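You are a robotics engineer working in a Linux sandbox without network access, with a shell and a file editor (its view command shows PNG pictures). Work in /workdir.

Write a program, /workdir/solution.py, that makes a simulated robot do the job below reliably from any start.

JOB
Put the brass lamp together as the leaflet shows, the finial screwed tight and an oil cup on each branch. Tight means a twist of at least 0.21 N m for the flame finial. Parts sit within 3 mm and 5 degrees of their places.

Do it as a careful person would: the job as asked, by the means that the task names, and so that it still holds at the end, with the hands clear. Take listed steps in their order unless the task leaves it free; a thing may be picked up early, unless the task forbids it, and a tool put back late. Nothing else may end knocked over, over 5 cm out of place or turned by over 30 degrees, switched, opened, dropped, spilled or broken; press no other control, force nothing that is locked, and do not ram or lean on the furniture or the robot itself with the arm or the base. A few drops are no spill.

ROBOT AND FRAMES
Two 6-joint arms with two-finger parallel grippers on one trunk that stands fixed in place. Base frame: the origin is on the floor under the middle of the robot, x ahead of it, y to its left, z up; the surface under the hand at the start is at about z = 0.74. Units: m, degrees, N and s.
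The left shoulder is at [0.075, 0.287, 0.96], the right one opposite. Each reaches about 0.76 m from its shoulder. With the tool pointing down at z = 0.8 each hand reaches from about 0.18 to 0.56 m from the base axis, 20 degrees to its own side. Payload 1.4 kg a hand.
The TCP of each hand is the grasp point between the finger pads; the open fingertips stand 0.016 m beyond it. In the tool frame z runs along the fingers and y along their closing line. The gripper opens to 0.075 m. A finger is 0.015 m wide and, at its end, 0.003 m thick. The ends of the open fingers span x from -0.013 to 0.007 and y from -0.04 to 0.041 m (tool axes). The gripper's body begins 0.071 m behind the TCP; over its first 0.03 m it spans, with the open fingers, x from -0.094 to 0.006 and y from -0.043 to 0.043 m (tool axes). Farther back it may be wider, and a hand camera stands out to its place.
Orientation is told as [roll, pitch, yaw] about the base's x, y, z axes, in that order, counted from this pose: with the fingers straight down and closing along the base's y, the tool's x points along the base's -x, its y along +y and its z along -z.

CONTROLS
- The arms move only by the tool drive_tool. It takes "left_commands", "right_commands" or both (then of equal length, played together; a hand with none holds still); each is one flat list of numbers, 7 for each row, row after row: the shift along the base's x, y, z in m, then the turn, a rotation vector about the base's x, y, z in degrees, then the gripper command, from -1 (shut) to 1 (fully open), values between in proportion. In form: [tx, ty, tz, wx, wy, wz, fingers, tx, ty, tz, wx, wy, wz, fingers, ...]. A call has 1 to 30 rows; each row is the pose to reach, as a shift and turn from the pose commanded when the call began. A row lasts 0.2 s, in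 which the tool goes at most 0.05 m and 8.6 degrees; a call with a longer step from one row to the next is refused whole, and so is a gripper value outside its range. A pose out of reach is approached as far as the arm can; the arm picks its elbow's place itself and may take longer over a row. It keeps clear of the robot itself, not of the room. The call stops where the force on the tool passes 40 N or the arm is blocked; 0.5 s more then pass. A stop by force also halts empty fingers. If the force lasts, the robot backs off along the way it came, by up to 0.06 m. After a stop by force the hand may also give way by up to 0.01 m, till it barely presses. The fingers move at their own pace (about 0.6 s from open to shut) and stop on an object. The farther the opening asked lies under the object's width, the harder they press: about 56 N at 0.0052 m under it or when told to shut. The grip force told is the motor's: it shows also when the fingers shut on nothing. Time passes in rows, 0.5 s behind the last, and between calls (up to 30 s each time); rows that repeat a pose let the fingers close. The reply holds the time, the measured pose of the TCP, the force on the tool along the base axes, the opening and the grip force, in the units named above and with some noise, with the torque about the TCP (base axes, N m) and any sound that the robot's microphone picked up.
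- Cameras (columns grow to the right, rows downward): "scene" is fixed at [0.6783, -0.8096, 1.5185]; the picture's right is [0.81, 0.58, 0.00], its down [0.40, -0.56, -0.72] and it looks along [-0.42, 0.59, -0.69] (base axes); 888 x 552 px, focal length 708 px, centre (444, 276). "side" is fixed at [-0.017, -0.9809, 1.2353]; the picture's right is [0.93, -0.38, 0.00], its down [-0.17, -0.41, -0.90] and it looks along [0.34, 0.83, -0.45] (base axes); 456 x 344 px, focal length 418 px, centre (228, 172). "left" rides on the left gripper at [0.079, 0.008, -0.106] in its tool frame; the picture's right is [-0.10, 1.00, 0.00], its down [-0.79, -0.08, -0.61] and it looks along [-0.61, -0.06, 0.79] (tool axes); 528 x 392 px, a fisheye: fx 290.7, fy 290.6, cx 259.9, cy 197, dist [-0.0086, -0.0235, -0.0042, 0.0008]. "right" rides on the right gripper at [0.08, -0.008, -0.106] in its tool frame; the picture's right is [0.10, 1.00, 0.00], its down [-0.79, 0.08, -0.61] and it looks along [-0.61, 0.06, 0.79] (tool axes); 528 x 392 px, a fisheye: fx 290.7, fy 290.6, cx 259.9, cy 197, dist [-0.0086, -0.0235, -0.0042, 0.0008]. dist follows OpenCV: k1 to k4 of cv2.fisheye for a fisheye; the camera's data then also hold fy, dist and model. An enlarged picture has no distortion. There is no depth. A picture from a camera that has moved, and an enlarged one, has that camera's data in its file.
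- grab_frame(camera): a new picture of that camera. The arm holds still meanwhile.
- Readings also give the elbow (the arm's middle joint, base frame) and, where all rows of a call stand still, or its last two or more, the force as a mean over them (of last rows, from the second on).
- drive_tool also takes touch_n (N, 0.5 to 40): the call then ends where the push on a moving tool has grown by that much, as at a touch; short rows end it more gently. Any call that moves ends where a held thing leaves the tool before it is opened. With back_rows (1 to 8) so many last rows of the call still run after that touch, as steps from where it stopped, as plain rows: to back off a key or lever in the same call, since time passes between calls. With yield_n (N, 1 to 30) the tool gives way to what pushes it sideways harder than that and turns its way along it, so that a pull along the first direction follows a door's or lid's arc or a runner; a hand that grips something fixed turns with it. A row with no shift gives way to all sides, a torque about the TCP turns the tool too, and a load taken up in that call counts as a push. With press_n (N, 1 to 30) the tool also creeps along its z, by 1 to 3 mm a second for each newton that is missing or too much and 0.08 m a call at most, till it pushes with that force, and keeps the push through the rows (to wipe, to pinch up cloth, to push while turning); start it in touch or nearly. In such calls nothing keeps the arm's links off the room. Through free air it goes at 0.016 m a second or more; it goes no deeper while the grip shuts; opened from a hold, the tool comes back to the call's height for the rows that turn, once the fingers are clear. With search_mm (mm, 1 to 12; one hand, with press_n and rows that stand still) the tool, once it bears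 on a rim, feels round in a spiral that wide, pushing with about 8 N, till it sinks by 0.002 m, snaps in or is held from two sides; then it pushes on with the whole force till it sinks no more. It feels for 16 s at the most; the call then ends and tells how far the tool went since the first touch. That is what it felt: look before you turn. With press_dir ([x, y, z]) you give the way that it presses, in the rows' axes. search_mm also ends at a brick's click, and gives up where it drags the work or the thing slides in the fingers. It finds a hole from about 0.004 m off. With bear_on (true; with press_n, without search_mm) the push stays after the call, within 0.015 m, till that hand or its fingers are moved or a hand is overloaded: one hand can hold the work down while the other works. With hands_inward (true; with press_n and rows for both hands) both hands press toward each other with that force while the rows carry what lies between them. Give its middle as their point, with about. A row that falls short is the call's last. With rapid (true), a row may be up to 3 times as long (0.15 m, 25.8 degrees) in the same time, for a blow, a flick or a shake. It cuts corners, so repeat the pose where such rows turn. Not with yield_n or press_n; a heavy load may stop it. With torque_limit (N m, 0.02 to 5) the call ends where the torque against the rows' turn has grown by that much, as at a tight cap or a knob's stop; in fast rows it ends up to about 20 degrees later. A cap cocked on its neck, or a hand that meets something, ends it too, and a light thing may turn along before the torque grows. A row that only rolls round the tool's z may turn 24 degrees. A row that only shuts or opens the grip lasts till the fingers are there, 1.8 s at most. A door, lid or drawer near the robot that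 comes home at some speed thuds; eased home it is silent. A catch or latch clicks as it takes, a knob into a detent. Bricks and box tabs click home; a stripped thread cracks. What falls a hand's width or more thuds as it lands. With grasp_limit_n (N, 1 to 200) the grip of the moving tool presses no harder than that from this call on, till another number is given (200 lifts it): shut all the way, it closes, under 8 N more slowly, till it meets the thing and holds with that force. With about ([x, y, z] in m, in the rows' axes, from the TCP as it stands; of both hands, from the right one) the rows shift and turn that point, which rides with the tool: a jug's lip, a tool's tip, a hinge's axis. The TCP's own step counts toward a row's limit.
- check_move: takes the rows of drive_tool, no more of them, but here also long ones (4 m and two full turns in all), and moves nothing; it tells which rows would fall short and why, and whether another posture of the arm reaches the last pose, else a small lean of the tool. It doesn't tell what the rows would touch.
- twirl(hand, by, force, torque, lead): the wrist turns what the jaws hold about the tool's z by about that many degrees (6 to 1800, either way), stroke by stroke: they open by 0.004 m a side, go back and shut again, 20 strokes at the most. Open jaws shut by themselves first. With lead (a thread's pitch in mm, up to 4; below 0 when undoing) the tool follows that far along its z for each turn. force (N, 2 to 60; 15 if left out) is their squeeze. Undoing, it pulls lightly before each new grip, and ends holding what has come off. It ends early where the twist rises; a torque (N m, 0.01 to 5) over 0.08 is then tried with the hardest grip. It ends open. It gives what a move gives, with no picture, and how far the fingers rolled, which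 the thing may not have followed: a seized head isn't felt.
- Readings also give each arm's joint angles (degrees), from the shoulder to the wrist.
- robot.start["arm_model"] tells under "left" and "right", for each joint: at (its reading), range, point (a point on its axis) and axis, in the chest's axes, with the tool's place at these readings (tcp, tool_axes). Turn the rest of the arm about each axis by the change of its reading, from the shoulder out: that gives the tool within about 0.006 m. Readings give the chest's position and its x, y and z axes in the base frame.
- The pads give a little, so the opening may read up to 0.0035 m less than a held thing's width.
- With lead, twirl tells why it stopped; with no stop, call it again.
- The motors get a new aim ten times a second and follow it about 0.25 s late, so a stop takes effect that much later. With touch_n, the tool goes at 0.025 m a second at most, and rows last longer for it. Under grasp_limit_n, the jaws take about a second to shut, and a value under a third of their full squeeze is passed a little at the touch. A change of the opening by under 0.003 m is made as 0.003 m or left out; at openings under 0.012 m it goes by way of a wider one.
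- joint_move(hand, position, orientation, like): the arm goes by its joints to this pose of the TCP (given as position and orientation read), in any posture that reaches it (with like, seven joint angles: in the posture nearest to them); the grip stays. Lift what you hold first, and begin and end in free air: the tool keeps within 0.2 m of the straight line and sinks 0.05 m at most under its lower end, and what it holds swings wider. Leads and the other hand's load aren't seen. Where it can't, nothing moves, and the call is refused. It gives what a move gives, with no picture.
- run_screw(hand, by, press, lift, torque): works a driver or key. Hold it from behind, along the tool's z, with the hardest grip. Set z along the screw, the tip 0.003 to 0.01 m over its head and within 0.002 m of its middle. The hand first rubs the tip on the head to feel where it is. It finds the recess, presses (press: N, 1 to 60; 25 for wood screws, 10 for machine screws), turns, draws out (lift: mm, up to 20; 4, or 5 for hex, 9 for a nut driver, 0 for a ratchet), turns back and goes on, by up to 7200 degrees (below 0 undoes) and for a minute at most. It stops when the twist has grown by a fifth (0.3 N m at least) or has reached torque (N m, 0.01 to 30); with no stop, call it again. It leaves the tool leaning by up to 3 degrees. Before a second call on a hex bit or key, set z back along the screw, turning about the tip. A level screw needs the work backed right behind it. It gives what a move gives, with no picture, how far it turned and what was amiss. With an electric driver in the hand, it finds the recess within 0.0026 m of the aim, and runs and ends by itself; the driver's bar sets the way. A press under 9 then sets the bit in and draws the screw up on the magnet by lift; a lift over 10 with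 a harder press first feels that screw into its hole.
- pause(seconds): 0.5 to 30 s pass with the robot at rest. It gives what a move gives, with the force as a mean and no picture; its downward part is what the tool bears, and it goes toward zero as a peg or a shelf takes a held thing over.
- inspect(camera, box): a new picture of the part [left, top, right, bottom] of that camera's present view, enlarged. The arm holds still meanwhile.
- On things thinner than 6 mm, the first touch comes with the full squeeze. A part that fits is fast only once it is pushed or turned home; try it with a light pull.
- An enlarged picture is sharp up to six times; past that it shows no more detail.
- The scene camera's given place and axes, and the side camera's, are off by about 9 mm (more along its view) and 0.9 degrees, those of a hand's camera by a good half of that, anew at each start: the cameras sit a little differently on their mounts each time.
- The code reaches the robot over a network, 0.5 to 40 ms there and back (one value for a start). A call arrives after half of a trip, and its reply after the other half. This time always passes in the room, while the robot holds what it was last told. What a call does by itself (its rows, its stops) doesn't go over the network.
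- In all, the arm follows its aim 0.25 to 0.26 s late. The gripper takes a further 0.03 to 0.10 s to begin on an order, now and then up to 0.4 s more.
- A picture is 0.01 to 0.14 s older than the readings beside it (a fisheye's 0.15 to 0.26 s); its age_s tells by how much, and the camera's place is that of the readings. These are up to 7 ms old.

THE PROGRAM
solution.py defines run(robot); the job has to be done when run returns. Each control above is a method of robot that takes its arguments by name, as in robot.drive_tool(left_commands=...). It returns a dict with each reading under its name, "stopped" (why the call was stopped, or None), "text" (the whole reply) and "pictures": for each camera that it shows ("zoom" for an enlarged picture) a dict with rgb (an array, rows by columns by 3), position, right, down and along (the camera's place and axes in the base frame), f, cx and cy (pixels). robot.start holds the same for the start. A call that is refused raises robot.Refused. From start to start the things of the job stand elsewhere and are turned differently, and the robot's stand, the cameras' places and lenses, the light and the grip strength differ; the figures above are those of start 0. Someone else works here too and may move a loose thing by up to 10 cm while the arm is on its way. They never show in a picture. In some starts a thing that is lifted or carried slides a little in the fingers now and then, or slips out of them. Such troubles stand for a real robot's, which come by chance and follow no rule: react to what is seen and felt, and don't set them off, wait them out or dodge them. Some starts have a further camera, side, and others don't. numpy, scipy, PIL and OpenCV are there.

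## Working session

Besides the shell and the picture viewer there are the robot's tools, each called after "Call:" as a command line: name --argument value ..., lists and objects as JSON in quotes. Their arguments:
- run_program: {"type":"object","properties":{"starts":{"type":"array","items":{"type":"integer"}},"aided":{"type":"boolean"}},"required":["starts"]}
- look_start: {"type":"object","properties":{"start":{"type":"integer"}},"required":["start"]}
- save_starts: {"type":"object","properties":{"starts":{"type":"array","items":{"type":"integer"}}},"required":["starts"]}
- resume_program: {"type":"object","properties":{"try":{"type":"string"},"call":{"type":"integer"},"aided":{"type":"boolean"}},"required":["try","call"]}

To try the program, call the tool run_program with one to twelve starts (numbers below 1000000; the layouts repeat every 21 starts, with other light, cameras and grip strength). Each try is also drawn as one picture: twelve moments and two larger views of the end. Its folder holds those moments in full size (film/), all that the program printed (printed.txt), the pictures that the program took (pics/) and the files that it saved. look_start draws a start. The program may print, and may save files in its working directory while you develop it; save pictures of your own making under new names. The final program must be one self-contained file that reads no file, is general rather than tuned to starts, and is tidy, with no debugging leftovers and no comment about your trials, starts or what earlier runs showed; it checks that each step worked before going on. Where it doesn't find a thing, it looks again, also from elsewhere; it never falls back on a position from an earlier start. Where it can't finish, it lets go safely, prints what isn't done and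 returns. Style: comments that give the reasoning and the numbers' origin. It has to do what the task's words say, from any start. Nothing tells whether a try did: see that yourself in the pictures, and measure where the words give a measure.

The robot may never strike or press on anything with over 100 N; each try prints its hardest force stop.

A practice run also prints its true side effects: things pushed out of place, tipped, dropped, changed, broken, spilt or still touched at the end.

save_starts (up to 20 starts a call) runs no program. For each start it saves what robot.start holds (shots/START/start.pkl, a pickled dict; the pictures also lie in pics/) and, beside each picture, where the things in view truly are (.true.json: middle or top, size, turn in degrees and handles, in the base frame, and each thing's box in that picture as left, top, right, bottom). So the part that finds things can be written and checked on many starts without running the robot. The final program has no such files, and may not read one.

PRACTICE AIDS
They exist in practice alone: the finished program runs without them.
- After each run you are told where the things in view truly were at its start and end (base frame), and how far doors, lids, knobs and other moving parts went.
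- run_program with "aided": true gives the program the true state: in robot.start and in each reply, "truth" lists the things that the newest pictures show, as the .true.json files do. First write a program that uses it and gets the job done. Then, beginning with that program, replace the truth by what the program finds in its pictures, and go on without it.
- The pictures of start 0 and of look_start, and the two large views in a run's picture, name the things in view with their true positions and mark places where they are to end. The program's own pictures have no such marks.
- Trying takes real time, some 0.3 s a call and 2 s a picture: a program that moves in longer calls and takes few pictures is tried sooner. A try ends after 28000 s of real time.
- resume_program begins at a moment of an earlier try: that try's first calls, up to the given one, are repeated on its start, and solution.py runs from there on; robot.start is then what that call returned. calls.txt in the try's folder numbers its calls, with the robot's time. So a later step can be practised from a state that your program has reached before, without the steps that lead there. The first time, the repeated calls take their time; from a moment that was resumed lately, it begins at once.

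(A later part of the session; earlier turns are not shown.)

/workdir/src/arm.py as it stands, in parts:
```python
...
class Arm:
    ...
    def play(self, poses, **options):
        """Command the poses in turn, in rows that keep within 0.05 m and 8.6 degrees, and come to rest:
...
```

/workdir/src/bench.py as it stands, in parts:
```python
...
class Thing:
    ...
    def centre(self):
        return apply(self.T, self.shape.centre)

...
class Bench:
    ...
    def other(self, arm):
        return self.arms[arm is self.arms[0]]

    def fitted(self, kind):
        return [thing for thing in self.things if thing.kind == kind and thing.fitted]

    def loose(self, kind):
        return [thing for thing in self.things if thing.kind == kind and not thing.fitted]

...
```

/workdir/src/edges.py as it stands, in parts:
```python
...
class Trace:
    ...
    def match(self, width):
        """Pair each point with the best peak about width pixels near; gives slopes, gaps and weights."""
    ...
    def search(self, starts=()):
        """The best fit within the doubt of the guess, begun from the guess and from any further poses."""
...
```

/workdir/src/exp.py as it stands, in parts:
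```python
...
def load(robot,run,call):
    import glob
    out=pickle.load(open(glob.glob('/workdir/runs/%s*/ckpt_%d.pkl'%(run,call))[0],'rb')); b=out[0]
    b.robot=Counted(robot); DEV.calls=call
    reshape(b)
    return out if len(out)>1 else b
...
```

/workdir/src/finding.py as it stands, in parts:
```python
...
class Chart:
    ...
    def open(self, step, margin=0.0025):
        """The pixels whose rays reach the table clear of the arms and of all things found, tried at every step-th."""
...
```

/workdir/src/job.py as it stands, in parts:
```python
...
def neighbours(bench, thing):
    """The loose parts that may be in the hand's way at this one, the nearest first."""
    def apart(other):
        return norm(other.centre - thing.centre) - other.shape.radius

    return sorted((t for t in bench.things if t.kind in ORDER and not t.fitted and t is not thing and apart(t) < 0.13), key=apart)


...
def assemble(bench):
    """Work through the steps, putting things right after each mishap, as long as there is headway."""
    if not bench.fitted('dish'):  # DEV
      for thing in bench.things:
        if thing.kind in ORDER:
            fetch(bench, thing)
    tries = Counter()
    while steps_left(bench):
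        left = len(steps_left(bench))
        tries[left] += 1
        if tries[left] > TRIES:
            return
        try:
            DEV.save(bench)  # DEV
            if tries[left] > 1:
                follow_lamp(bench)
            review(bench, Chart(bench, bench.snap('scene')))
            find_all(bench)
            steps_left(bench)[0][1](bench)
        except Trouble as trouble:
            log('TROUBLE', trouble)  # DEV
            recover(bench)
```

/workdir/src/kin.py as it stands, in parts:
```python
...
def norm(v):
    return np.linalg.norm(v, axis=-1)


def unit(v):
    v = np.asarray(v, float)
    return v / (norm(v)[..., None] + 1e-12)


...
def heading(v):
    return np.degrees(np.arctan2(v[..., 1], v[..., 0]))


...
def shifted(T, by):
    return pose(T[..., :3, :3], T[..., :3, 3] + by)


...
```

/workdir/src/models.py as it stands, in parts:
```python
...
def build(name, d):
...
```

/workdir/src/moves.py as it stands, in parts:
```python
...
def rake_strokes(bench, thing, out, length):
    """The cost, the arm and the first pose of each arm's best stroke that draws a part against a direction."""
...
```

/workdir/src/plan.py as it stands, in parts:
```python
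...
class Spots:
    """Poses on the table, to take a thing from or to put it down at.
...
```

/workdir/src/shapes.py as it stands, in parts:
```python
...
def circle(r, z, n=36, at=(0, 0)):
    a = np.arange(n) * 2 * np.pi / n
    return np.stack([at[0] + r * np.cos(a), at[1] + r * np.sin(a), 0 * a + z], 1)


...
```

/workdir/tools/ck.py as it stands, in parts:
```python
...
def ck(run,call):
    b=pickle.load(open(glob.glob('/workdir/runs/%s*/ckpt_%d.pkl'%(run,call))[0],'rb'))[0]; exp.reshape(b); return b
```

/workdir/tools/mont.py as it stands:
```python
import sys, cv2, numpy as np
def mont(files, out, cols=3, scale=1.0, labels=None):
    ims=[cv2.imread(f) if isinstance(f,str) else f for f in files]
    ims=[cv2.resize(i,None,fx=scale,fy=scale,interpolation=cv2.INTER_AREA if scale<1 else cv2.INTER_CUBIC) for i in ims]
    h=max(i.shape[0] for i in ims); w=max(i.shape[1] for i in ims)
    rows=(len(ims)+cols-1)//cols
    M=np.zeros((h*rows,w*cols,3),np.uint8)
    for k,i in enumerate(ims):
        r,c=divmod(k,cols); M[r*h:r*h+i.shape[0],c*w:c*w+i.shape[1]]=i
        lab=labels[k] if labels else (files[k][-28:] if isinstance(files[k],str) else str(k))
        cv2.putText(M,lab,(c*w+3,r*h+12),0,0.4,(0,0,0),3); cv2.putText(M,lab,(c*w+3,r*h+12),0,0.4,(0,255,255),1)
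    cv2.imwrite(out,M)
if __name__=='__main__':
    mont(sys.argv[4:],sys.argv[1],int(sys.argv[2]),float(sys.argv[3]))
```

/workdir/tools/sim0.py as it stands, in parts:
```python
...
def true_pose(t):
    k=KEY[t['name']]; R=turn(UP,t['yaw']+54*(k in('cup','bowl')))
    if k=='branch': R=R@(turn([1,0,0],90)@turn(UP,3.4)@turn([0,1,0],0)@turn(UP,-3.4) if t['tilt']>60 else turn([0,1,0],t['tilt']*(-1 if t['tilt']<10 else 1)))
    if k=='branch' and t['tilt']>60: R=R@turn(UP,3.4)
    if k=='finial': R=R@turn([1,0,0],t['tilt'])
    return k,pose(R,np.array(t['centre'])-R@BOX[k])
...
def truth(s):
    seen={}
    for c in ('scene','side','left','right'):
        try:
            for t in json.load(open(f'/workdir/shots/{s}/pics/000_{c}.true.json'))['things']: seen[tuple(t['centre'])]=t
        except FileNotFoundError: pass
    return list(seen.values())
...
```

```bash
cd /workdir/src; cat finding.py; cat ../solution.py
```

```text
from moves import *


# --- Finding things ------------------------------------------------------------------------------------------

AREA = np.array([[0.15, -0.85], [0.9, 0.85]])       # the part of the table that is searched
PLACES = np.array([(x, y, TABLE) for x in np.arange(0.26, 0.58, 0.015) for y in np.arange(-0.54, 0.55, 0.015)])  # in easy reach
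LANDMARKS = ('foot', 'dish', 'bowl')
BAND = 0.004        # m: the strip round an outline that tells what a thing stands against


def on_level(view, px, height=0.0):
    """Where the rays of the pixels come down to that height over the table."""
    C = view.camera.T
    d = view.rays(px) @ C[:3, :3].T
    return C[:3, 3] + d * ((TABLE + height - C[2, 3]) / np.minimum(d[..., 2], -0.05))[..., None]


def pixels(view, points):
    return view.project(apply(inv(view.camera.T), points))


def tints(rgb):
    """How brassy, how red and how light a colour is, as logarithms, so that light and cast only shift them."""
    return np.stack([brassiness(rgb), np.log((rgb[..., 0] + 5) / (rgb[..., 1] + 5)), np.log(rgb[..., 1] + 5)])


class Chart:
    """What a picture shows where, going by its colours against those of the table."""

    def __init__(self, bench, view, table=None):
        self.bench, self.view, self.back = bench, view, inv(view.camera.T)
        colours = tints(view.level(0))
        if table is None:
            X = np.array([(x, y, TABLE) for x in np.arange(0.33, 0.65, 0.01) for y in np.arange(-0.6, 0.6, 0.01)])
            found = np.array([self.at(c, X[~bench.screen(view.camera)(view.camera.T[:3, 3], X)]) for c in colours])
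            table = np.median(np.c_[found[:, found[2] > 3], [0.08, 0.3, 4]], axis=1)
        self.table = table
        yellow, red, light = colours - table[:, None, None]
        # Measured against the table: brass is 0.6 yellower, the block 0.15 yellower and as much less red.
        self.brass, self.white, self.dark = yellow > 0.3, (light > 0.55) & (yellow < 0.2), np.clip(-light - 0.3, 0, 1)
        self.wood = np.clip(np.minimum(2 * yellow, yellow - red), -0.1, 0.3) * ~self.brass * ~self.white
        self.bare, self.paper = (np.abs(yellow) < 0.2) & (np.abs(red) < 0.13) & (np.abs(light) < 0.5), None

    def at(self, image, points):
        return sample(image, self.view.project(apply(self.back, points)))

    def open(self, step, margin=0.0025):
        """The pixels whose rays reach the table clear of the arms and of all things found, tried at every step-th."""
        view = self.view
        X = on_level(view, np.stack(np.meshgrid(np.arange(0, view.w, step), np.arange(0, view.h, step)), -1) + step // 2)
        free = ((X[..., :2] > AREA[0]) & (X[..., :2] < AREA[1])).all(-1)
        hidden = self.bench.screen(view.camera, self.bench.loose('block')[0], margin=margin)
        free[free] = np.concatenate([~hidden(view.camera.T[:3, 3], part) for part in np.array_split(X[free], 16)])
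        return np.repeat(np.repeat(free, step, 0), step, 1)[:view.h, :view.w]

    def remainder(self):
        """Blank out all that is accounted for. Unlike the floor, the leaflet is white with brass printed on it."""
        free, self.back = self.open(4, 0.003), inv(self.view.camera.T)
        self.white, self.wood, self.dark = self.white * free, self.wood * free, self.dark * free
        ink = self.brass & free & (cv2.blur(self.white.astype(np.float32), (15, 15)) > 0.4)
        self.paper = self.white * np.minimum(cv2.blur(ink.astype(np.float32), (71, 71)) / 0.02, 1)
        self.paper -= 0.7 * (free & ~self.white & ~self.brass)
        return self


def stencils(kind):
    """Groups of points on and round the block or the leaflet, each with the colour it should or should not have."""
    def patch(xs, ys, z):
        return np.array([(x, y, z) for x in xs for y in ys]) / 1000

    if kind == 'block':     # its four holes stand in a row, 45 mm apart
        across, along, holes = np.linspace(-36, 36, 4), np.linspace(-84, 84, 7), np.linspace(-67.5, 67.5, 4)
        rim = [patch(*side, 9) for s in (1, -1) for side in (([64 * s], along), (across, [110 * s]))]
        return [(patch(across, along, 18), 'wood', 4), (np.vstack(rim), 'wood', -3),
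                (patch([-30, -25], np.r_[holes - 2, holes + 2], 18), 'dark', 1), (patch([-27], [-45, 0, 45], 18), 'dark', -1)]
    lean, along, up = turn([0, 1, 0], 30), np.linspace(-200, 200, 11), (20, 45, 70)
    return [(np.vstack([patch([0], along, z) for z in (12, 70, 140)]) @ lean.T, 'paper', 2),
            (patch([0], along, 10) @ lean.T, 'paper', 0.7), (patch([-6, -16], along, 0), 'white', -0.7),
            *((np.vstack([patch([0], [204 * s], z) for z in up]) @ lean.T, 'paper', 0.25) for s in (1, -1)),
            *((np.vstack([patch([0], [218 * s], z) for z in up]) @ lean.T, 'white', -0.15) for s in (1, -1))]


def find_fixture(thing, charts, nearest):
    """Try the block or the leaflet at all places beyond an x and at all turns, then ever more finely."""
    places = np.array([(x, y, TABLE) for x in np.arange(nearest, 0.9, 0.02) for y in np.arange(-0.6, 0.6, 0.02)])
    poses = pose(turn(UP, np.arange(-180, 180, 15.0) / (1 if thing.kind == 'block' else 6))[:, None], places).reshape(-1, 4, 4)
    draw = np.random.default_rng(0)
    for scatter in (0.01, 0.007, 0.004, 0.002, 0.001, 0):
        score = sum(weight * np.concatenate([chart.at(getattr(chart, colour), apply(part, points)).mean(1)
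                                             for part in np.array_split(poses, 10)])
                    for chart in charts for points, colour, weight in stencils(thing.kind))
        poses = np.repeat(poses[np.argsort(-score)[:250]], 30, 0)
        poses = poses @ pose(turn(UP, draw.normal(0, 400 * scatter, len(poses))), draw.normal(0, scatter, (len(poses), 3)) * [1, 1, 0])
    log('fixture', thing.kind, score.max(), poses[0][:3, 3] * 100, heading(poses[0][:3, 0]))  # DEV
    if score.max() > 1:     # about what one clear view gives
        thing.frame.put(poses[0], resting(0.005, 2))
        thing.lost = False


def settle_on(bench, view, guesses, need):
    """Fit each guess (thing, pose, doubt, bonus) and keep the best, if it is good enough."""
    best, before = (need, None), [(thing, thing.T) for thing, *_ in guesses]
    for thing, T, cov, bonus in guesses:
        thing.frame.put(T, cov)
        # The guess is made from this very picture, so the camera's own doubt matters only for the table's place.
        table = bench.belief.spread(thing.frame, view.camera, T[:3, 3])
        trace = Trace(view, view.camera.T, thing.shape, T, table, bench.screen(view.camera, thing))
        if trace.refine((0.005, 0.003)) > need - 0.25:
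            trace.refine((0.002, 0.001))
        if trace.worth + bonus > best[0] - 0.12:
            trace = trace.polished()
        if trace.share > 0.45 and trace.worth + bonus > best[0]:
            best = trace.worth + bonus, thing, trace, cov
        log('      guess', thing.kind, T[2, :3], heading(T[:3, 0]), bonus, trace.worth, trace.share)  # DEV
    for thing, T in before:
        thing.frame.put(T, resting(0.01, 10))
    if best[1]:
        _, thing, trace, cov = best
        show(trace, thing.kind + '!', 0)  # DEV
        thing.frame.put(trace.guess, cov + resting(0.1, 0))
        bench.accept(trace, thing.frame)
        thing.lost = False
        DEV.found(bench, thing, view)  # DEV
    return bool(best[1])


def identify(bench, chart, at):
    """Tell which lost part makes the brass round a point of an enlarged picture, by its outline, and place it."""
    view, found = chart.view, []
    scale = norm(at - view.camera.T[:3, 3]) / view.f / 0.0012        # shrunk to 1.2 mm a pixel
    image = cv2.resize((2 * chart.brass - 1).astype(np.float32) * chart.open(6), None, fx=scale, fy=scale, interpolation=cv2.INTER_AREA)
    pad, middle = 70, pixels(view, at)
    image, band = np.pad(image, pad), np.ones((2 * int(BAND / 0.0012) + 1,) * 2, np.uint8)
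    for kind in {thing.kind for thing in bench.lost()}:
        thing = min((t for t in bench.lost() if t.kind == kind), key=lambda t: norm(t.centre - at))
        shape, mine = thing.shape, []
        for rest in RESTS[kind] + FALLEN.get(kind, []) * thing.seen:
            period = 360 if abs(rest[0][2]) < 1 or kind in LYING else SYMMETRY.get(kind, 1)
            for R in turn(UP, np.arange(0, period, 6.0 if period == 72 else 12.0)):
                height = apply(laid(kind, rest, R, at), shape.centre)[2] - TABLE
                px = pixels(view, apply(laid(kind, rest, R, on_level(view, middle, height)), shape.pts)) * scale
                corner = px.min(0) - len(band)
                px = ((px - corner) * 16).astype(np.int32)
                inside = np.zeros(px.max(0)[::-1] // 16 + len(band), np.uint8)
                for hull in shape.hulls:
                    cv2.fillConvexPoly(inside, cv2.convexHull(px[hull]), 1, cv2.LINE_8, 4)
                around = cv2.dilate(inside, band) - inside
                if all(np.less(inside.shape, image.shape)):
                    kernel = (inside / inside.sum() - 0.6 * around / around.sum()).astype(np.float32)
                    _, score, _, place = cv2.minMaxLoc(cv2.matchTemplate(image, kernel, cv2.TM_CCORR))
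                    place = on_level(view, middle + (np.array(place) - pad - corner) / scale, height)
                    loose = rest != UPRIGHT
                    cov = resting(0.003, 6 * (period > 1)) + doubt(0.0015, 5) * loose
                    # A part's underside has fewer marks to miss than its top, so it has to fit clearly better.
                    mine.append((thing, laid(kind, rest, R, place), cov, 0.3 * (score - 1.5) - 0.05 * (rest not in RESTS[kind])))
        found += sorted(mine, key=lambda guess: -guess[3])[:8]
    found = sorted(found, key=lambda guess: -guess[3])[:16]
    return settle_on(bench, view, [guess for guess in found if guess[3] > max(found[0][3] - 0.1, -0.22)], 0.62)


def review(bench, chart):
    """Give up as lost any loose part that should show in the picture and does not."""
    view = chart.view
    for thing in bench.things:
        if not (thing.lost or thing.fitted or thing.kind in FIXTURES or thing.frame.parent):
            X = thing.skin()[::10]
            X = X[chart.at(view.rgb.max(2), X) > 0]
            X = X[~bench.screen(view.camera, thing, margin=0.004)(view.camera.T[:3, 3], X)]
            thing.lost = len(X) > 0.06 * len(thing.skin()) and chart.at(chart.brass, X).mean() < 0.3
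            if thing.lost: log('MISSING', thing.kind, view.name, thing.centre * 100)  # DEV


def anchor(bench, camera):
    """Correct a camera's pose by a few things that are known; false if it stays too unsure to go by.

    While it is unsure, only things that are too large to be mistaken will do."""
    def sure(thing):
        return np.trace(bench.belief.spread(thing.frame, bench.cameras[camera], thing.centre)[:3, :3]) < 0.012 ** 2

    known = sorted((t for t in bench.things if not t.lost and t.kind not in FIXTURES), key=lambda t: -t.shape.radius)
    if not any(thing.kind in LANDMARKS for thing in known):
        for thing in known:
            thing.lost = True
        return True
    marks = 0
    for thing in known:
        if marks < 4 and (thing.kind in LANDMARKS or sure(thing)):
            marks += bool(glance(bench, camera, thing, 0.7))
    log('SURVEY', camera, marks)  # DEV
    return marks > 0 or sure(known[0])


def survey(bench, camera):
    """Look for all lost parts in one camera's view. Gives its chart in a list, if it could be used."""
    if not anchor(bench, camera):
        return []
    view = bench.snap(camera)
    chart = Chart(bench, view)
    review(bench, chart)
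    left = chart.brass & chart.open(3)
    for _ in range(30):
        count, labels, stats, middles = cv2.connectedComponentsWithStats(left.astype(np.uint8))
        at = on_level(view, middles, 0.012)
        size = norm(at - view.camera.T[:3, 3]) / view.f
        area = stats[:, 4] * size ** 2 * (np.arange(count) > 0)
        k = area.argmax()
        if area[k] < 0.00015 or not bench.lost():
            break
        blob = labels == k
        around = (cv2.dilate(blob.astype(np.uint8), np.ones((9, 9))) > 0) & ~blob
        # Brass with white all round it is printed on the leaflet, or lies beyond the table.
        zoom = chart.white[around].mean() < 0.5 and bench.snap(camera, at[k], norm(stats[k, 2:4]) * size[k] / 2 + 0.012)
        log('   blob', at[k] * 100, area[k] * 1e6, bool(zoom))  # DEV
        if zoom and DEV.dump: DEV.keep(bench, zoom, chart.table, at[k])  # DEV
        if zoom and identify(bench, Chart(bench, zoom, chart.table), at[k]):
            x, y = np.nonzero(left.T)
            left[y, x] = ~bench.screen(view.camera, bench.loose('block')[0], margin=0.0025)(
                view.camera.T[:3, 3], on_level(view, np.column_stack([x, y])))
        else:
            left &= ~blob
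    DEV.keep(bench, view)  # DEV
    return [chart]


# Poses of the left hand from which its camera overlooks the table: x, y, azimuth and tilt. They are
# 0.28 m over the table, so 0.06 m over the rod, and at the right they are mirrored.
LOOKOUTS = [(0.32, 0.13, -20, 15), (0.31, 0.45, 30, 12), (0.46, 0.2, 0, 22), (0.45, 0.47, 15, 20), (0.24, 0.25, -50, 12)]


def look_from(bench, arm, x, y, azimuth, tilt):
    s = -MIRROR[arm.side]
    try:
        park(bench, bench.other(arm))
        arm.grip(0.075)
        travel(bench, arm, pose(tilted(azimuth * s, tilt), [x, y * s, 1.02]))
    except Trouble:     # wherever the hand has got to, it sees something
        arm.relax()
    return survey(bench, arm.side)


def find_all(bench):
    """Find whatever part is lost: in the scene camera's view, then from ever more places with the hands'."""
    if bench.lost():
        for arm in bench.arms:
            park(bench, arm)
        survey(bench, 'scene')
    arms = sorted(bench.arms, key=lambda arm: sum(norm(SHOULDER[arm.side] - thing.centre) for thing in bench.lost()))
    for place in LOOKOUTS:
        for arm in arms:
            if bench.lost():
                look_from(bench, arm, *place)
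            if bench.lost():
                survey(bench, 'scene')
    if bench.lost():
        raise Trouble('not found: ' + ', '.join(thing.kind for thing in bench.lost()))


def firm_ground(bench, charts):
    """The edges of a stretch that is surely table: between the parts and the patches that show its bare colour."""
    bare = np.any([chart.at(chart.bare, PLACES[:, None] + circle(0.025, 0, 12)).all(1) for chart in charts], 0)
    parts = [thing.centre for thing in bench.things if thing.kind not in FIXTURES]
    return ConvexHull(np.vstack([*parts, PLACES[bare]])[:, :2]).equations


def get_ready(bench):
    """Raise the hands, calibrate their cameras, and find all things. Till then the hands keep above the rod."""
    kinds = ['foot', *ORDER, *FIXTURES]
    bench.things = [Thing(bench, kind, pose(p=[0.45, 0, 0]), resting(0.1, 0)) for kind in kinds]
    for arm in bench.arms:
        lean = turn(np.cross(arm.T[:3, 3] - SHOULDER[arm.side], UP), 15)
        arm.follow([pose(lean @ arm.T[:3, :3], [*arm.T[:2, 3], 1.02])])
    bench.clutter = np.array([(x, y, TABLE + ROD) for x in np.arange(0.2, 0.8, 0.02) for y in np.arange(-0.7, 0.7, 0.02)])
    for arm in bench.arms:
        park(bench, arm)
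    for arm in bench.arms:
        bench.calibrate(arm)
    survey(bench, 'scene')
    charts = [chart.remainder() for arm in bench.arms for chart in look_from(bench, arm, *LOOKOUTS[0])]
    park(bench, bench.arms[1])
    charts += [chart.remainder() for chart in survey(bench, 'scene')]
    find_all(bench)
    foot, = bench.loose('foot')
    find_fixture(bench.loose('block')[0], charts, 0.25)
    find_fixture(bench.loose('leaflet')[0], charts, foot.T[0, 3] + 0.08)     # it stands behind the work
    foot.fitted, bench.clutter = True, np.zeros((0, 3))
    for thing in bench.things:
        thing.seen = True
    bench.ground = firm_ground(bench, charts)
import os; os.environ['OMP_NUM_THREADS']=os.environ['OPENBLAS_NUM_THREADS']='1'
import sys; sys.path.insert(0,'/workdir/src')
from exp import *
cv2.setNumThreads(1)
@guarded
def run(robot):
    DEV.cap=1700
    try: main.run(Counted(robot))
    finally: b=DEV.bench; log('LEFT',[s[0] for s in steps_left(b)]); audit(b)
```

```bash
cd /workdir; cat tools/ed tools/g.sh tools/l.sh tools/tw.py tools/dryall.sh; cat tools/dry.py | head -80; tools/l.sh 028_start81 0 230 170 'fit#|guess|blob|FOUND|settle' | tail -70
```

```text
#!/bin/bash
# ed <<'E' ... : python with sub() imported, cwd /workdir/src
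cd /workdir/src; (echo "import sys; sys.path.insert(0,'/workdir/tools'); from sub import sub"; cat) | python3 -
#!/bin/bash
# g.sh RUN pattern
grep -v "settle\|^ *File\|^ *[~^]*$" /workdir/runs/$1*/log.txt | grep -E "$2" | cut -c1-${3:-140}
#!/bin/bash
# l.sh RUN_startS from to [cols] : log between two call numbers, without the chatter
awk -v a=$2 -v b=$3 '$1>=a && $1<=b' /workdir/runs/$1*/log.txt | grep -vE "guess|blob|CKPT|SURVEY${5:+|$5}" | sed 's/  */ /g' | cut -c1-${4:-130}
import sys,glob
for f in sorted(sum((glob.glob('/workdir/runs/%s*/log.txt'%a) for a in sys.argv[1:]),[])):
    print('==',f.split('/')[-2]); out=''; tw=[]; on=False
    for l in open(f):
        w=l.split()
        if len(w)<2: continue
        if w[1]=='spanner': out+='\n%s %s | '%(w[0],' '.join(w[2:])); on=True
        elif w[1]=='twist': tw.append('%d'%round(100*float(w[3])))
        elif w[1]=='stroke' and on:
            out+=('['+' '.join(tw)+']' if tw else '')+'%s%s '%(w[4],'' if w[3]=='1' else '*'+w[3]); tw=[]
        elif w[1]=='TROUBLE' and on: out+=('['+' '.join(tw)+']' if tw else '')+' !%s %s'%(w[0],' '.join(w[2:])[-60:]); tw=[]
        elif w[1]=='PLAN': on=False
    print(out[1:900])
#!/bin/bash
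cd /workdir/tools; export OMP_NUM_THREADS=1 OPENBLAS_NUM_THREADS=1
echo ${@:-$(seq 0 20)} | xargs -n1 -P2 python3 dry.py > ../v/dall.txt 2>&1; sort -n ../v/dall.txt | uniq | tail -25
"""Kinematic dry run: perfect arms, no pictures."""
from sim0 import *
import warnings; warnings.simplefilter("ignore")
import finding, job, exp, dev, moves, turns
from job import *
class Dry:
    Refused=RuntimeError
    def __init__(self,s):
        self.start=pickle.load(open(f'/workdir/shots/{s}/start.pkl','rb')); self.T={a:read_pose(self.start,a) for a in SIDES}; self.w={a:.075 for a in SIDES}; self.n=0
    def check_move(self,**kw): return {}
    def drive_tool(self,**kw):
        self.n+=1; DEV.calls+=1
        for a in SIDES:
            if a+'_commands' in kw:
                r=np.reshape(kw[a+'_commands'],(-1,7))[-1]; self.T[a]=nudged(self.T[a],np.r_[r[:3],np.radians(r[3:6])])
                self.w[a]=(r[6]+1)*.0375 if r[6]>-1 else DEV.width if 'grasp_limit_n' in kw else self.w[a]*(r[6]>-1 or DEV.b.arms[a=='right'].held is not None)
        out={'stopped':None,'text':''}
        for a in SIDES:
            out.update({a+'_position':self.T[a][:3,3],a+'_orientation':Rotation.from_matrix(self.T[a][:3,:3]@DOWN).as_euler('xyz',degrees=True),a+'_grip_width':self.w[a],a+'_contact_force':[0,0,0],a+'_ft_torque':[0,0,0]})
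        return out
Arm.FRICTION=np.zeros(6); Arm.BACKLASH=0; WEIGHT.update({k:0 for k in WEIGHT})
Bench.snap=lambda *a,**k:None
Bench.measure=lambda *a,**k:True
Spanner.run=lambda s:(s.rehearse(),withdraw(s.bench,s.arm),setattr(s.bench,'tight',True),s.finial.frame.put(s.foot.T@s.finial.place,doubt(.001,1),s.foot.frame))
DEV.save=lambda b:None
def found(b):
    for t in b.lost(): t.lost=False
job.find_all=found; job.review=lambda *a:None; job.Chart=lambda *a:None
def fixtures(s):
    f='/workdir/v/fix%d.pkl'%(s%21)
    return pickle.load(open(f,'rb'))
def dry(s):
    b=DEV.b=Bench(Dry(s))
    for t in truth(s):
        k,T=true_pose(t); b.things.append(Thing(b,k,T,doubt(.001,1))); b.things[-1].fitted=k=='foot'; b.things[-1].lost=False
    v=View(b.robot.start['pictures']['scene']); v.camera=b.cameras['scene']; b.chart=finding.Chart(b,v); b.ground=firm_ground(b,[b.chart])
    for k,T in fixtures(s).items(): b.things.append(Thing(b,k,T,doubt(.001,1))); b.things[-1].lost=False
    for a in b.arms: park(b,a)
    return b
def cheat(b,thing):
    s=seats_for(b,thing.kind); thing.frame.put(s.poses[0],doubt(.001,1),s.holders[0].frame); thing.fitted=True
    for a in b.arms: a.held=None
if __name__=='__main__':
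    for s in map(int,sys.argv[1:]) if sys.argv[1:] else range(21):
        DEV.on=True; DEV.f=open('/workdir/v/dry%d.txt'%s,'w'); DEV.calls=0
        b=dry(s); t0=time.time(); end='ok'
        try: assemble(b); end='ok' if not steps_left(b) else 'LEFT '+steps_left(b)[0][0]
        except Trouble as e: end='FAILED %s'%e
        out=[]
        for l in open('/workdir/v/dry%d.txt'%s):
            w=l.split()[1:]
            if w[0]=='PLAN': out.append(w[1][:2]+w[2][:3]+('@'+w[-1] if w[-1]!='0' else ''))
            elif w[0]=='RELAY': out.append('R(%s %s)'%(w[1][:2],w[3][:3]))
            elif w[0] in('RAKE','FORK'): out.append(w[0].lower())
            elif w[0]=='TROUBLE': out.append('['+' '.join(w[1:6])+']')
        print(s,'%ds'%(time.time()-t0),b.robot.n,end,' '.join(out)[:420],flush=True)
 64 fetch ring 0.89
 64 fetch slim 0.26
 64 fetch branch inf
 64 RELAY branch inf 0.0 inf None
 64 stroke right 0.75 0.0 23.59 [ 0.9 0.5 -0. ]
 64 RAKE branch right [ 76.9 -12.2 75.4] [-0. 0.8 -0.6] [ 0.9 0.5 -0. ] 80.0
 68 TROUBLE a pose is out of the right arm's reach
 79 fetch branch inf
 79 RELAY branch inf 0.0 inf None
 79 stroke right 3.66 9.65 17.97 [ 1. 0.3 -0. ]
 79 stroke right 4.35 0.0 0.0 [ 1. -0. -0.]
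 79 stroke right 3.2 6.52 22.36 [ 0.9 0.5 -0. ]
 79 stroke right 1.11 0.0 33.51 [ 0.7 0.7 -0. ]
 79 stroke right 2.2 0.0 13.05 [ 1. -0.3 -0. ]
 79 stroke right 0.57 0.0 33.26 [ 0.5 0.9 -0. ]
 79 RAKE branch right [ 75.5 -11.9 75.3] [-0.3 -0.8 -0.5] [ 0.5 0.9 -0. ] 80.0
 87 raking [ 7.2 2.5 16.7 9.1 -47.1 5. ] [-2.6 -0.1 2.6]
 89 raked [-38.4 -66.3 0.3 2.1 -25.5 8.9] [1.6 0.7 0. ]
 99 fetch branch inf
 99 RELAY branch inf 0.0 inf None
 99 stroke right 1.25 0.0 11.13 [ 1. 0.3 -0. ]
 99 RAKE branch right [ 71.8 -17.2 75.6] [-0.2 -0.6 -0.7] [ 1. 0.3 -0. ] 80.0
 107 raking [ 0.6 2. -1.8 1.4 1.2 3.8] [-0.7 -1. 0.2]
 109 raked [-71.8 -17.9 -0.1 0.8 -17.4 5.6] [1.6 0. 1.2]
 121 fetch branch 2.09
 121 fetch branch inf
 121 RELAY branch inf 0.0 inf None
 121 RELAY branch inf 0.0 1.11 ('right', np.float64(0.0))
 131 before close [-0.4 -0.5 -0.2 1.4 1.5 -0.8]
 132 closed 9.0 10.0
 135 in hand 9.0 [ 0.7 0.1 0.2 0.9 0.3 -0.6]
 135 put down branch [36.4 10.7 75.7] 60.0 [-0.4 0. 0.9]
 142 down 4.0 [ 0.9 0.1 3.8 -0.7 1.9 -2.2] [ 1.1 -0.6 -0.7]
 144 down -1.0 [ 2. 1.4 2. 2.9 -2.2 -0.9] [-0.4 0.1 0.6]
 146 down -6.0 [ 3.3 3.4 1.8 11.7 -7.9 -0.2] [-0.2 -0.1 1.8]
 151 fetch branch inf
 151 RELAY branch inf 0.0 inf None
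 151 RELAY stout inf 0.0 0.43 ('left', np.float64(0.0))
 166 before close [ 0.8 0.5 1.1 -1.9 1. 0.7]
 167 closed 37.2 38.7
 170 in hand 37.2 [ 1.5 -0. 0. 0.2 -0.7 -0.1]
 170 put down stout [47. 49.5 74. ] 30.0 [0. 0. 1.]
 177 down 4.0 [ 0. -0.4 6. -0.5 -2.8 -1.1] [-0.6 -0.4 -1.5]
 178 down -1.0 [ 0.8 -0.2 1.2 -0.3 -6.5 -0.9] [ 0.3 -0.2 -0.1]
 179 down -6.0 [ 4.9 1.8 0.9 9. -25.3 -4.3] [-0.7 -0.7 0.6]
 185 fetch branch inf
 185 RELAY branch inf 0.0 inf None
 185 RELAY branch inf 0.0 1.91 ('right', np.float64(0.0))
 197 before close [ 0.4 -0.2 -0.6 -2.9 -1.8 0.8]
 198 closed 8.6 23.5
 201 in hand 8.6 [ 0.8 7. 1.1 -1.6 0.6 6.1]
 201 put down branch [ 52.3 -42.6 74.7] -33.43 [0.1 1. 0. ]
 208 down 4.0 [ 0.6 0.6 4.2 -0.6 -2.4 -0.3] [-0.2 0.3 -0.5]
 210 down -1.0 [ 0.9 0.7 0.9 0.7 -3.1 -0.1] [0.1 0.7 0.2]
 212 down -6.0 [ 3.6 -0.2 -0.1 -2.8 -13.1 -0.4] [-0.2 0.2 1.6]
 218 fetch branch inf
 218 RELAY branch inf 0.0 inf None
 218 TROUBLE the branch is out of reach
 223 fetch branch inf
 223 RELAY branch inf 0.0 inf None
 223 TROUBLE the branch is out of reach
 225 fetch branch inf
 225 RELAY branch inf 0.0 inf None
 225 TROUBLE the branch is out of reach
 227 fetch branch inf
 227 RELAY branch inf 0.0 inf None
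 227 TROUBLE the branch is out of reach
 229 fetch branch inf
 229 RELAY branch inf 0.0 inf None
 229 TROUBLE the branch is out of reach
```

```bash
cd /workdir; cat > tools/build.py <<'E'
"""Join the modules into one file: build.py [out]"""
import re, sys
ORDER = 'kin view shapes dims models belief edges arm space bench grips plan moves turns finding job main'.split()
text = open('/workdir/src/head.txt').read()
for name in ORDER:
    lines = []
    for line in open(f'/workdir/src/{name}.py'):
        if line.rstrip().endswith('# DEV') or re.match(r'from (%s|dev) import' % '|'.join(ORDER), line):
            continue
        lines.append(line.rstrip() + '\n')
    body = ''.join(lines).strip('\n')
    text += body + '\n\n\n'
text = text.rstrip() + '\n'
assert 'DEV' not in text and not re.search(r'(?<![.\w])(log|show)\(', text)
compile(text, 'solution', 'exec')
open(sys.argv[1] if len(sys.argv) > 1 else '/workdir/v/built.py', 'w').write(text)
print(len(text.split('\n')), 'lines; longest', max(map(len, text.split('\n'))))
E
cat > src/head.txt <<'E'
"""Put the brass lamp together with two soft arms, going by cameras and touch.

The arms' readings are off by millimetres and degrees, while the parts fit with half a millimetre of play. So
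each part has a drawn shape that is fitted to the edges in the pictures, and one filter keeps the poses of the
parts, the cameras and the hands. Before a part is lowered, it and its seat are measured in the same pictures.
After each step the cameras check the result; after a mishap the hands are freed, what is lost is looked for,
and the step is planned anew.
"""
E
tools/ed <<'E'
sub('job.py',("""    if not bench.fitted('dish'):  # DEV
      for thing in bench.things:
        if thing.kind in ORDER:
""","""    for thing in bench.things:
        if bench.fitted('dish'): break  # DEV
        if thing.kind in ORDER:
"""))
E
python3 tools/build.py; python3 -m pyflakes v/built.py 2>&1 | head; cd tools; python3 - <<'E'
import pickle,sys
from sim0 import *
for t in truth(18):
    k,T=true_pose(t); print(k,T[:3,3]*100,T[2,:3],heading(T[:3,0]).round())
print(pickle.load(open('/workdir/v/fix18.pkl','rb')))
E
cat ../v/dry18.txt | grep -E "RAKE|RELAY|fetch|TROUBLE" | head -30; grep -E "fixture|AUDIT" ../runs/028_start81/log.txt
```

```text
python3.13: No module named pyflakes
foot [49.7  4.6 73.9] [0. 0. 1.] -88.0
dish [65.2 23.6 74. ] [0. 0. 1.] -28.0
stout [64.1  6.3 74. ] [0. 0. 1.] -92.0
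ring [47.3 38.4 74. ] [0. 0. 1.] 93.0
slim [41.6 22.4 74. ] [0. 0. 1.] -68.0
bowl [66.1 44.9 74. ] [0. 0. 1.] 174.0
bead [49.5 19.1 74. ] [0. 0. 1.] 81.0
branch [ 54.4 -10.6  75.7] [-0.4  0.   0.9] 8.0
cup [ 44.1 -19.2  74. ] [0. 0. 1.] 151.0
branch [ 57.  -33.8  74.6] [0.1 1.  0. ] 57.0
cup [ 41.9 -31.5  74. ] [0. 0. 1.] 89.0
branch [ 71.5 -12.7  75.7] [-0.4  0.   0.9] -31.0
cup [ 36.2 -18.5  74. ] [0. 0. 1.] -45.0
branch [72.5 -7.9 74.6] [0.1 1.  0. ] 98.0
cup [40.9 -8.4 74. ] [0. 0. 1.] 96.0
finial [34.9  4.3 75.5] [ 0.   1.  -0.2] 46.0
{'leaflet': array([[ 1. , -0. ,  0. ,  0.8],
       [ 0. ,  1. ,  0. ,  0.2],
       [ 0. ,  0. ,  1. ,  0.7],
       [ 0. ,  0. ,  0. ,  1. ]]), 'block': array([[ 1. ,  0.1,  0. ,  0.5],
       [-0.1,  1. ,  0. , -0.2],
       [ 0. ,  0. ,  1. ,  0.7],
       [ 0. ,  0. ,  0. ,  1. ]])}
   2 fetch dish 0.51
   2 fetch stout 0.42
   2 fetch ring 0.87
   2 fetch slim 0.25
   2 fetch bowl 0.37
   2 fetch bead 1.19
   2 fetch branch 1.32
   2 fetch cup 0.25
   2 fetch branch 2.17
   2 fetch cup 0.23
   2 fetch branch inf
   2 RELAY branch inf 0.0 inf None
   2 RAKE branch right [ 76.9 -12.3  75.3] [-0.   0.8 -0.5] [ 0.9  0.5 -0. ] 80.0
   8 fetch branch 0.69
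   8 fetch cup 0.22
   8 fetch branch inf
   8 RELAY branch inf 0.0 inf None
   8 RELAY branch inf 0.0 inf None
   8 RELAY branch inf 0.0 1.14 ('right', np.float64(0.0))
  23 fetch branch inf
  23 RELAY branch inf 0.0 inf None
  23 RAKE branch right [75.  -5.  75.3] [-0.  -0.8 -0.5] [ 1. -0. -0.] 80.0
  29 fetch branch inf
  29 RELAY branch inf 0.0 inf None
  29 RAKE branch right [70.1 -5.1 75.4] [-0.3 -0.8 -0.6] [ 1. -0. -0.] 80.0
  35 fetch branch inf
  35 RELAY branch inf 0.0 3.11 ('right', np.float64(0.0))
  50 fetch branch 2.13
  50 fetch cup 0.25
  50 fetch finial 0.78
  64 fixture block 3.72 [ 54.7 -21.2  74. ] -3.17
  64 fixture leaflet 2.98 [78.2 14.8 74. ] 1.17
 769 AUDIT foot WRONG dish d [ 11.7   0.5 -28.9] yaw 0 up [-0. -0.  1.] true [0. 0. 1.]
 769 AUDIT dish ok d [11.1  0.6 -0. ] yaw 0 up [0. 0. 1.] true [0. 0. 1.]
 769 AUDIT stout ok d [10.1  0.4 -0.2] yaw 0 up [ 0. -0.  1.] true [0. 0. 1.]
 769 AUDIT ring ok d [11.1  0.9 -0.3] yaw 1 up [0. 0. 1.] true [0. 0. 1.]
 769 AUDIT slim ok d [10.8  1.  -0.4] yaw 0 up [-0. -0.  1.] true [0. 0. 1.]
 769 AUDIT branch ok d [ 9.7 -0.4  1. ] yaw -3 up [-0. -0.  1.] true [0.1 0.  1. ]
 769 AUDIT branch ok d [10.6  0.6 -1.2] yaw 0 up [ 0.1  1.  -0. ] true [0.1 1.  0. ]
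 769 AUDIT branch ok d [10.7  0.4 -0.8] yaw -0 up [-0.1  0.   1. ] true [0.1 0.  1. ]
 769 AUDIT branch ok d [11.8  1.2  0.4] yaw 1 up [-0.1  0.   1. ] true [0.1 0.  1. ]
 769 AUDIT bowl ok d [15.8  1.9  0.1] yaw 0 up [0. 0. 1.] true [0. 0. 1.]
 769 AUDIT bead ok d [10.   0.3 -0. ] yaw 0 up [ 0. -0.  1.] true [0. 0. 1.]
 769 AUDIT finial ok d [11.5 -1.5 -0.9] yaw -1 up [ 0.2  1.  -0.2] true [ 0.   1.  -0.2]
 769 AUDIT cup ok d [14.3 -2.   0. ] yaw 1 up [-0. -0.  1.] true [0. 0. 1.]
 769 AUDIT cup ok d [15.2 -0.9  0. ] yaw 0 up [-0. -0.  1.] true [0. 0. 1.]
 769 AUDIT cup ok d [13.9 -1.1  0. ] yaw 1 up [-0. -0.  1.] true [0. 0. 1.]
 769 AUDIT cup ok d [12.9  1.5  0. ] yaw 1 up [-0. -0.  1.] true [0. 0. 1.]
 769 AUDIT leaflet at [78.2 14.8 74. ] 1
 769 AUDIT block at [ 54.7 -21.2  74. ] -3Traceback (most recent call last):
  File "/workdir/tools/build.py", line 15, in <module>
    compile(text, 'solution', 'exec')
    ~~~~~~~^^^^^^^^^^^^^^^^^^^^^^^^^^
  File "solution", line 2599
    def follow_lamp(bench):
IndentationError: expected an indented block after 'except' statement on line 2596
```

```bash
cd /workdir; ls runs/028_start81 runs/028_start81/film | head -40; ls shots/18/pics; python3 tools/mont.py v/m.png 2 1 shots/18/pics/*scene.png runs/028_start81/film/$(ls runs/028_start81/film | tail -1)
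```

```text
runs/028_start81:
bend.txt
calls.txt
ckpt_121.pkl
ckpt_151.pkl
ckpt_185.pkl
ckpt_218.pkl
ckpt_223.pkl
ckpt_225.pkl
ckpt_227.pkl
ckpt_229.pkl
ckpt_231.pkl
ckpt_285.pkl
ckpt_359.pkl
ckpt_431.pkl
ckpt_486.pkl
ckpt_533.pkl
ckpt_592.pkl
ckpt_628.pkl
ckpt_64.pkl
ckpt_663.pkl
ckpt_707.pkl
ckpt_718.pkl
ckpt_724.pkl
ckpt_728.pkl
ckpt_732.pkl
ckpt_736.pkl
ckpt_740.pkl
ckpt_744.pkl
ckpt_748.pkl
ckpt_752.pkl
ckpt_756.pkl
ckpt_760.pkl
ckpt_79.pkl
ckpt_99.pkl
film
film.png
fits
log.txt
pics
000_left.json
000_left.png
000_left.true.json
000_right.json
000_right.png
000_right.true.json
000_scene.json
000_scene.png
000_scene.true.json
000_side.json
000_side.png
000_side.true.json
```

View /workdir/v/m.png

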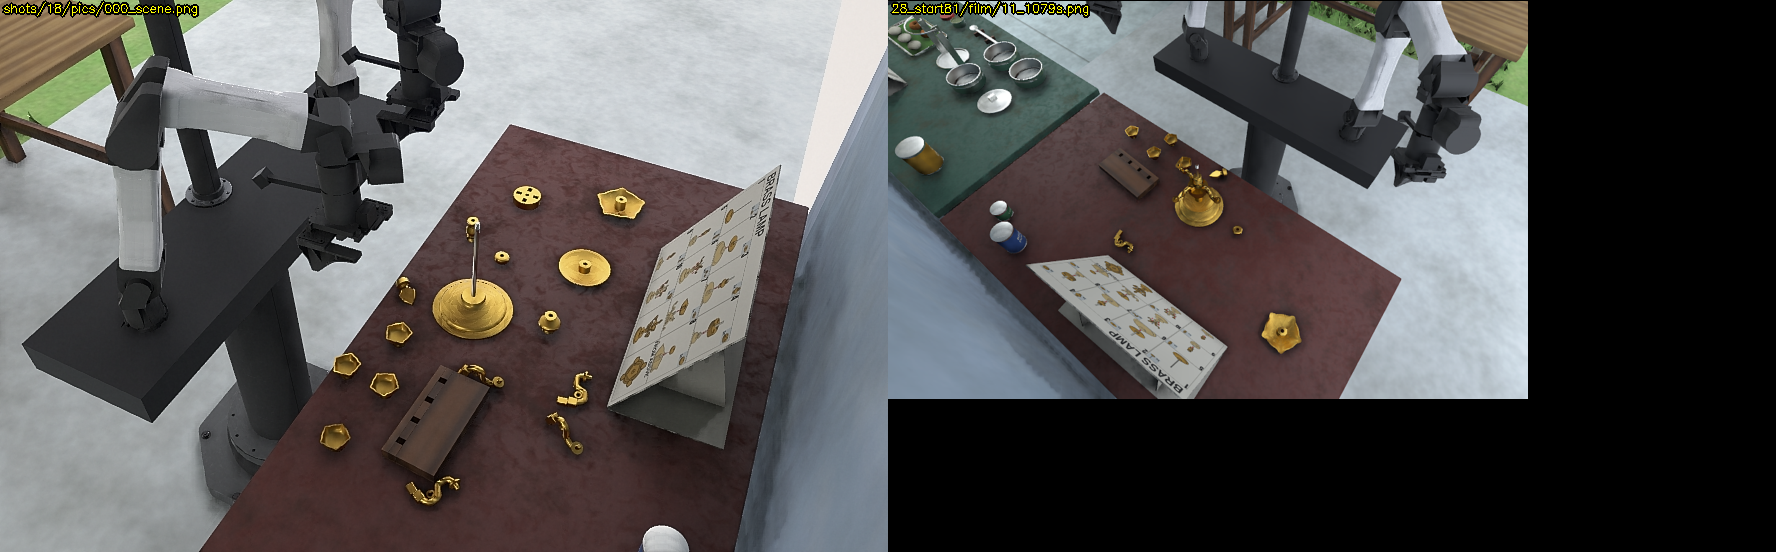

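```bash
cd /workdir/tools; cat ck.py; cat > t14.py <<'E'
from ck import *
b=ck('028_start81',223)
thing=max(b.loose('branch'),key=lambda t:t.centre[0])
print(thing.centre*100,[ (a.side,np.degrees(a.errors[:6]),a.errors[6:9]*1000,np.degrees(a.errors[9:12])) for a in b.arms])
others = neighbours(b, thing); print([(t.kind,t.centre*100) for t in others])
skin, others = thing.skin()[::10, :2], np.vstack([other.skin() for other in b.things if other is not thing])
others = cKDTree(others[others[:, 2] < TABLE + 0.03, :2])
shifts, found = np.vstack([circle(r, 0, 24) for r in (0.03, 0.05, 0.07, 0.1, 0.13, 0.16)]), []
far = np.min([norm((thing.centre + shifts - shoulder)[:, :2]) for shoulder in SHOULDER.values()], 0)
print(np.sum(far<.67))
for shift in shifts[np.argsort(norm(shifts) + 2 * np.maximum(far, 0.6))[:np.sum(far < 0.67)]]:
    room = others.query(skin + np.linspace(0, 1, 12)[:, None, None] * shift[:2])[0].min(1)
    there, out, length = shifted(thing.T, shift), -unit(shift), min(norm(shift), 0.06) + 0.02
    ok=room.min() > min(0.012, room[0] - 0.002)
    print(shift*100,ok,ok and Way(b, thing, Spots(there[None]), there, FAIR + 0.6, 200).cost, ok and [(c,a.side) for c,a,T in rake_strokes(b,thing,out,length)])
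E
python3 t14.py 2>&1 | tail -50
```

```text
from sim0 import *
import exp, glob, warnings; warnings.simplefilter('ignore')
DEV.on=False
def ck(run,call):
    b=pickle.load(open(glob.glob('/workdir/runs/%s*/ckpt_%d.pkl'%(run,call))[0],'rb'))[0]; exp.reshape(b); return b
[73.9 -5.1 74.7] [('left', array([ 0. ,  0.2, -0.6, -1. ,  1. ,  0.1]), array([-4. , -2.9,  1.1]), array([-0.1, -1.4, -0.5])), ('right', array([ 0.1,  0. ,  0.1, -2.5,  1.1, -0.1]), array([-0.5, -1.2, -1.3]), array([ 0.5, -0.1, -1.2]))]
[]
33
[-12.6  -3.4   0. ] False False False
[-11.3  -6.5   0. ] False False False
[-13.   0.   0.] True 3.2 [(np.float64(4.257559580602444), 'right')]
[-9.2 -9.2  0. ] True 3.2 [(np.float64(4.284709858965227), 'right')]
[-9.7 -2.6  0. ] True 3.2 [(np.float64(4.2653578911572785), 'right')]
[-8.7 -5.   0. ] True 3.2 [(np.float64(4.582789337878419), 'right')]
[-13.9  -8.    0. ] False False False
[-11.3 -11.3   0. ] False False False
[-16.   0.   0.] True 3.2 [(np.float64(4.257559580602446), 'right')]
[-15.5  -4.1   0. ] False False False
[-15.5   4.1   0. ] False False False
[-10.   0.   0.] True 3.2 [(np.float64(4.257559580602443), 'right')]
[-7.1 -7.1  0. ] True 3.2 [(np.float64(4.284709858965217), 'right')]
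[-13.9   8.    0. ] False False False
[-12.6   3.4   0. ] True 3.2 [(np.float64(3.1226685419980456), 'right')]
[-6.8 -1.8  0. ] True 3.2 [(np.float64(4.26535789115725), 'right')]
[ -8.  -13.9   0. ] True 3.2 [(np.float64(1.3840423813655083), 'right')]
[-6.1 -3.5  0. ] True 3.2 [(np.float64(4.5827893378545985), 'right')]
[-7.  0.  0.] True 3.2 [(np.float64(4.257559580602461), 'right')]
[-11.3  11.3   0. ] True 3.2 [(np.float64(4.788619715508926), 'left'), (np.float64(1.0801742075518626), 'right')]
[ -6.5 -11.3   0. ] True 3.2 [(np.float64(1.3840423813629614), 'right')]
[-9.7  2.6  0. ] True 3.2 [(np.float64(3.1226685419942912), 'right')]
[-4.9 -4.9  0. ] True 3.2 [(np.float64(4.284709858965197), 'right')]
[-4.8 -1.3  0. ] True 3.2 [(np.float64(4.265431901413148), 'right')]
[-4.3 -2.5  0. ] True 3.2 [(np.float64(4.382187273641813), 'right')]
[-11.3   6.5   0. ] True 3.2 [(np.float64(1.7962819949723852), 'right')]
[-5.  -8.7  0. ] True 3.2 [(np.float64(1.3840423813588372), 'right')]
[-5.  0.  0.] True 3.2 [(np.float64(4.257793433540799), 'right')]
[-6.8  1.8  0. ] True 3.2 [(np.float64(3.1226685419874003), 'right')]
[-3.5 -3.5  0. ] True 3.2 [(np.float64(4.259507483119619), 'right')]
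[-3.5 -6.1  0. ] True 3.2 [(np.float64(1.3840423813512015), 'right')]
[-9.2  9.2  0. ] True 3.2 [(np.float64(4.7886197154974), 'left'), (np.float64(1.0801742075518346), 'right')]
[-4.8  1.3  0. ] True 3.2 [(np.float64(2.6266657474589694), 'right')]
```

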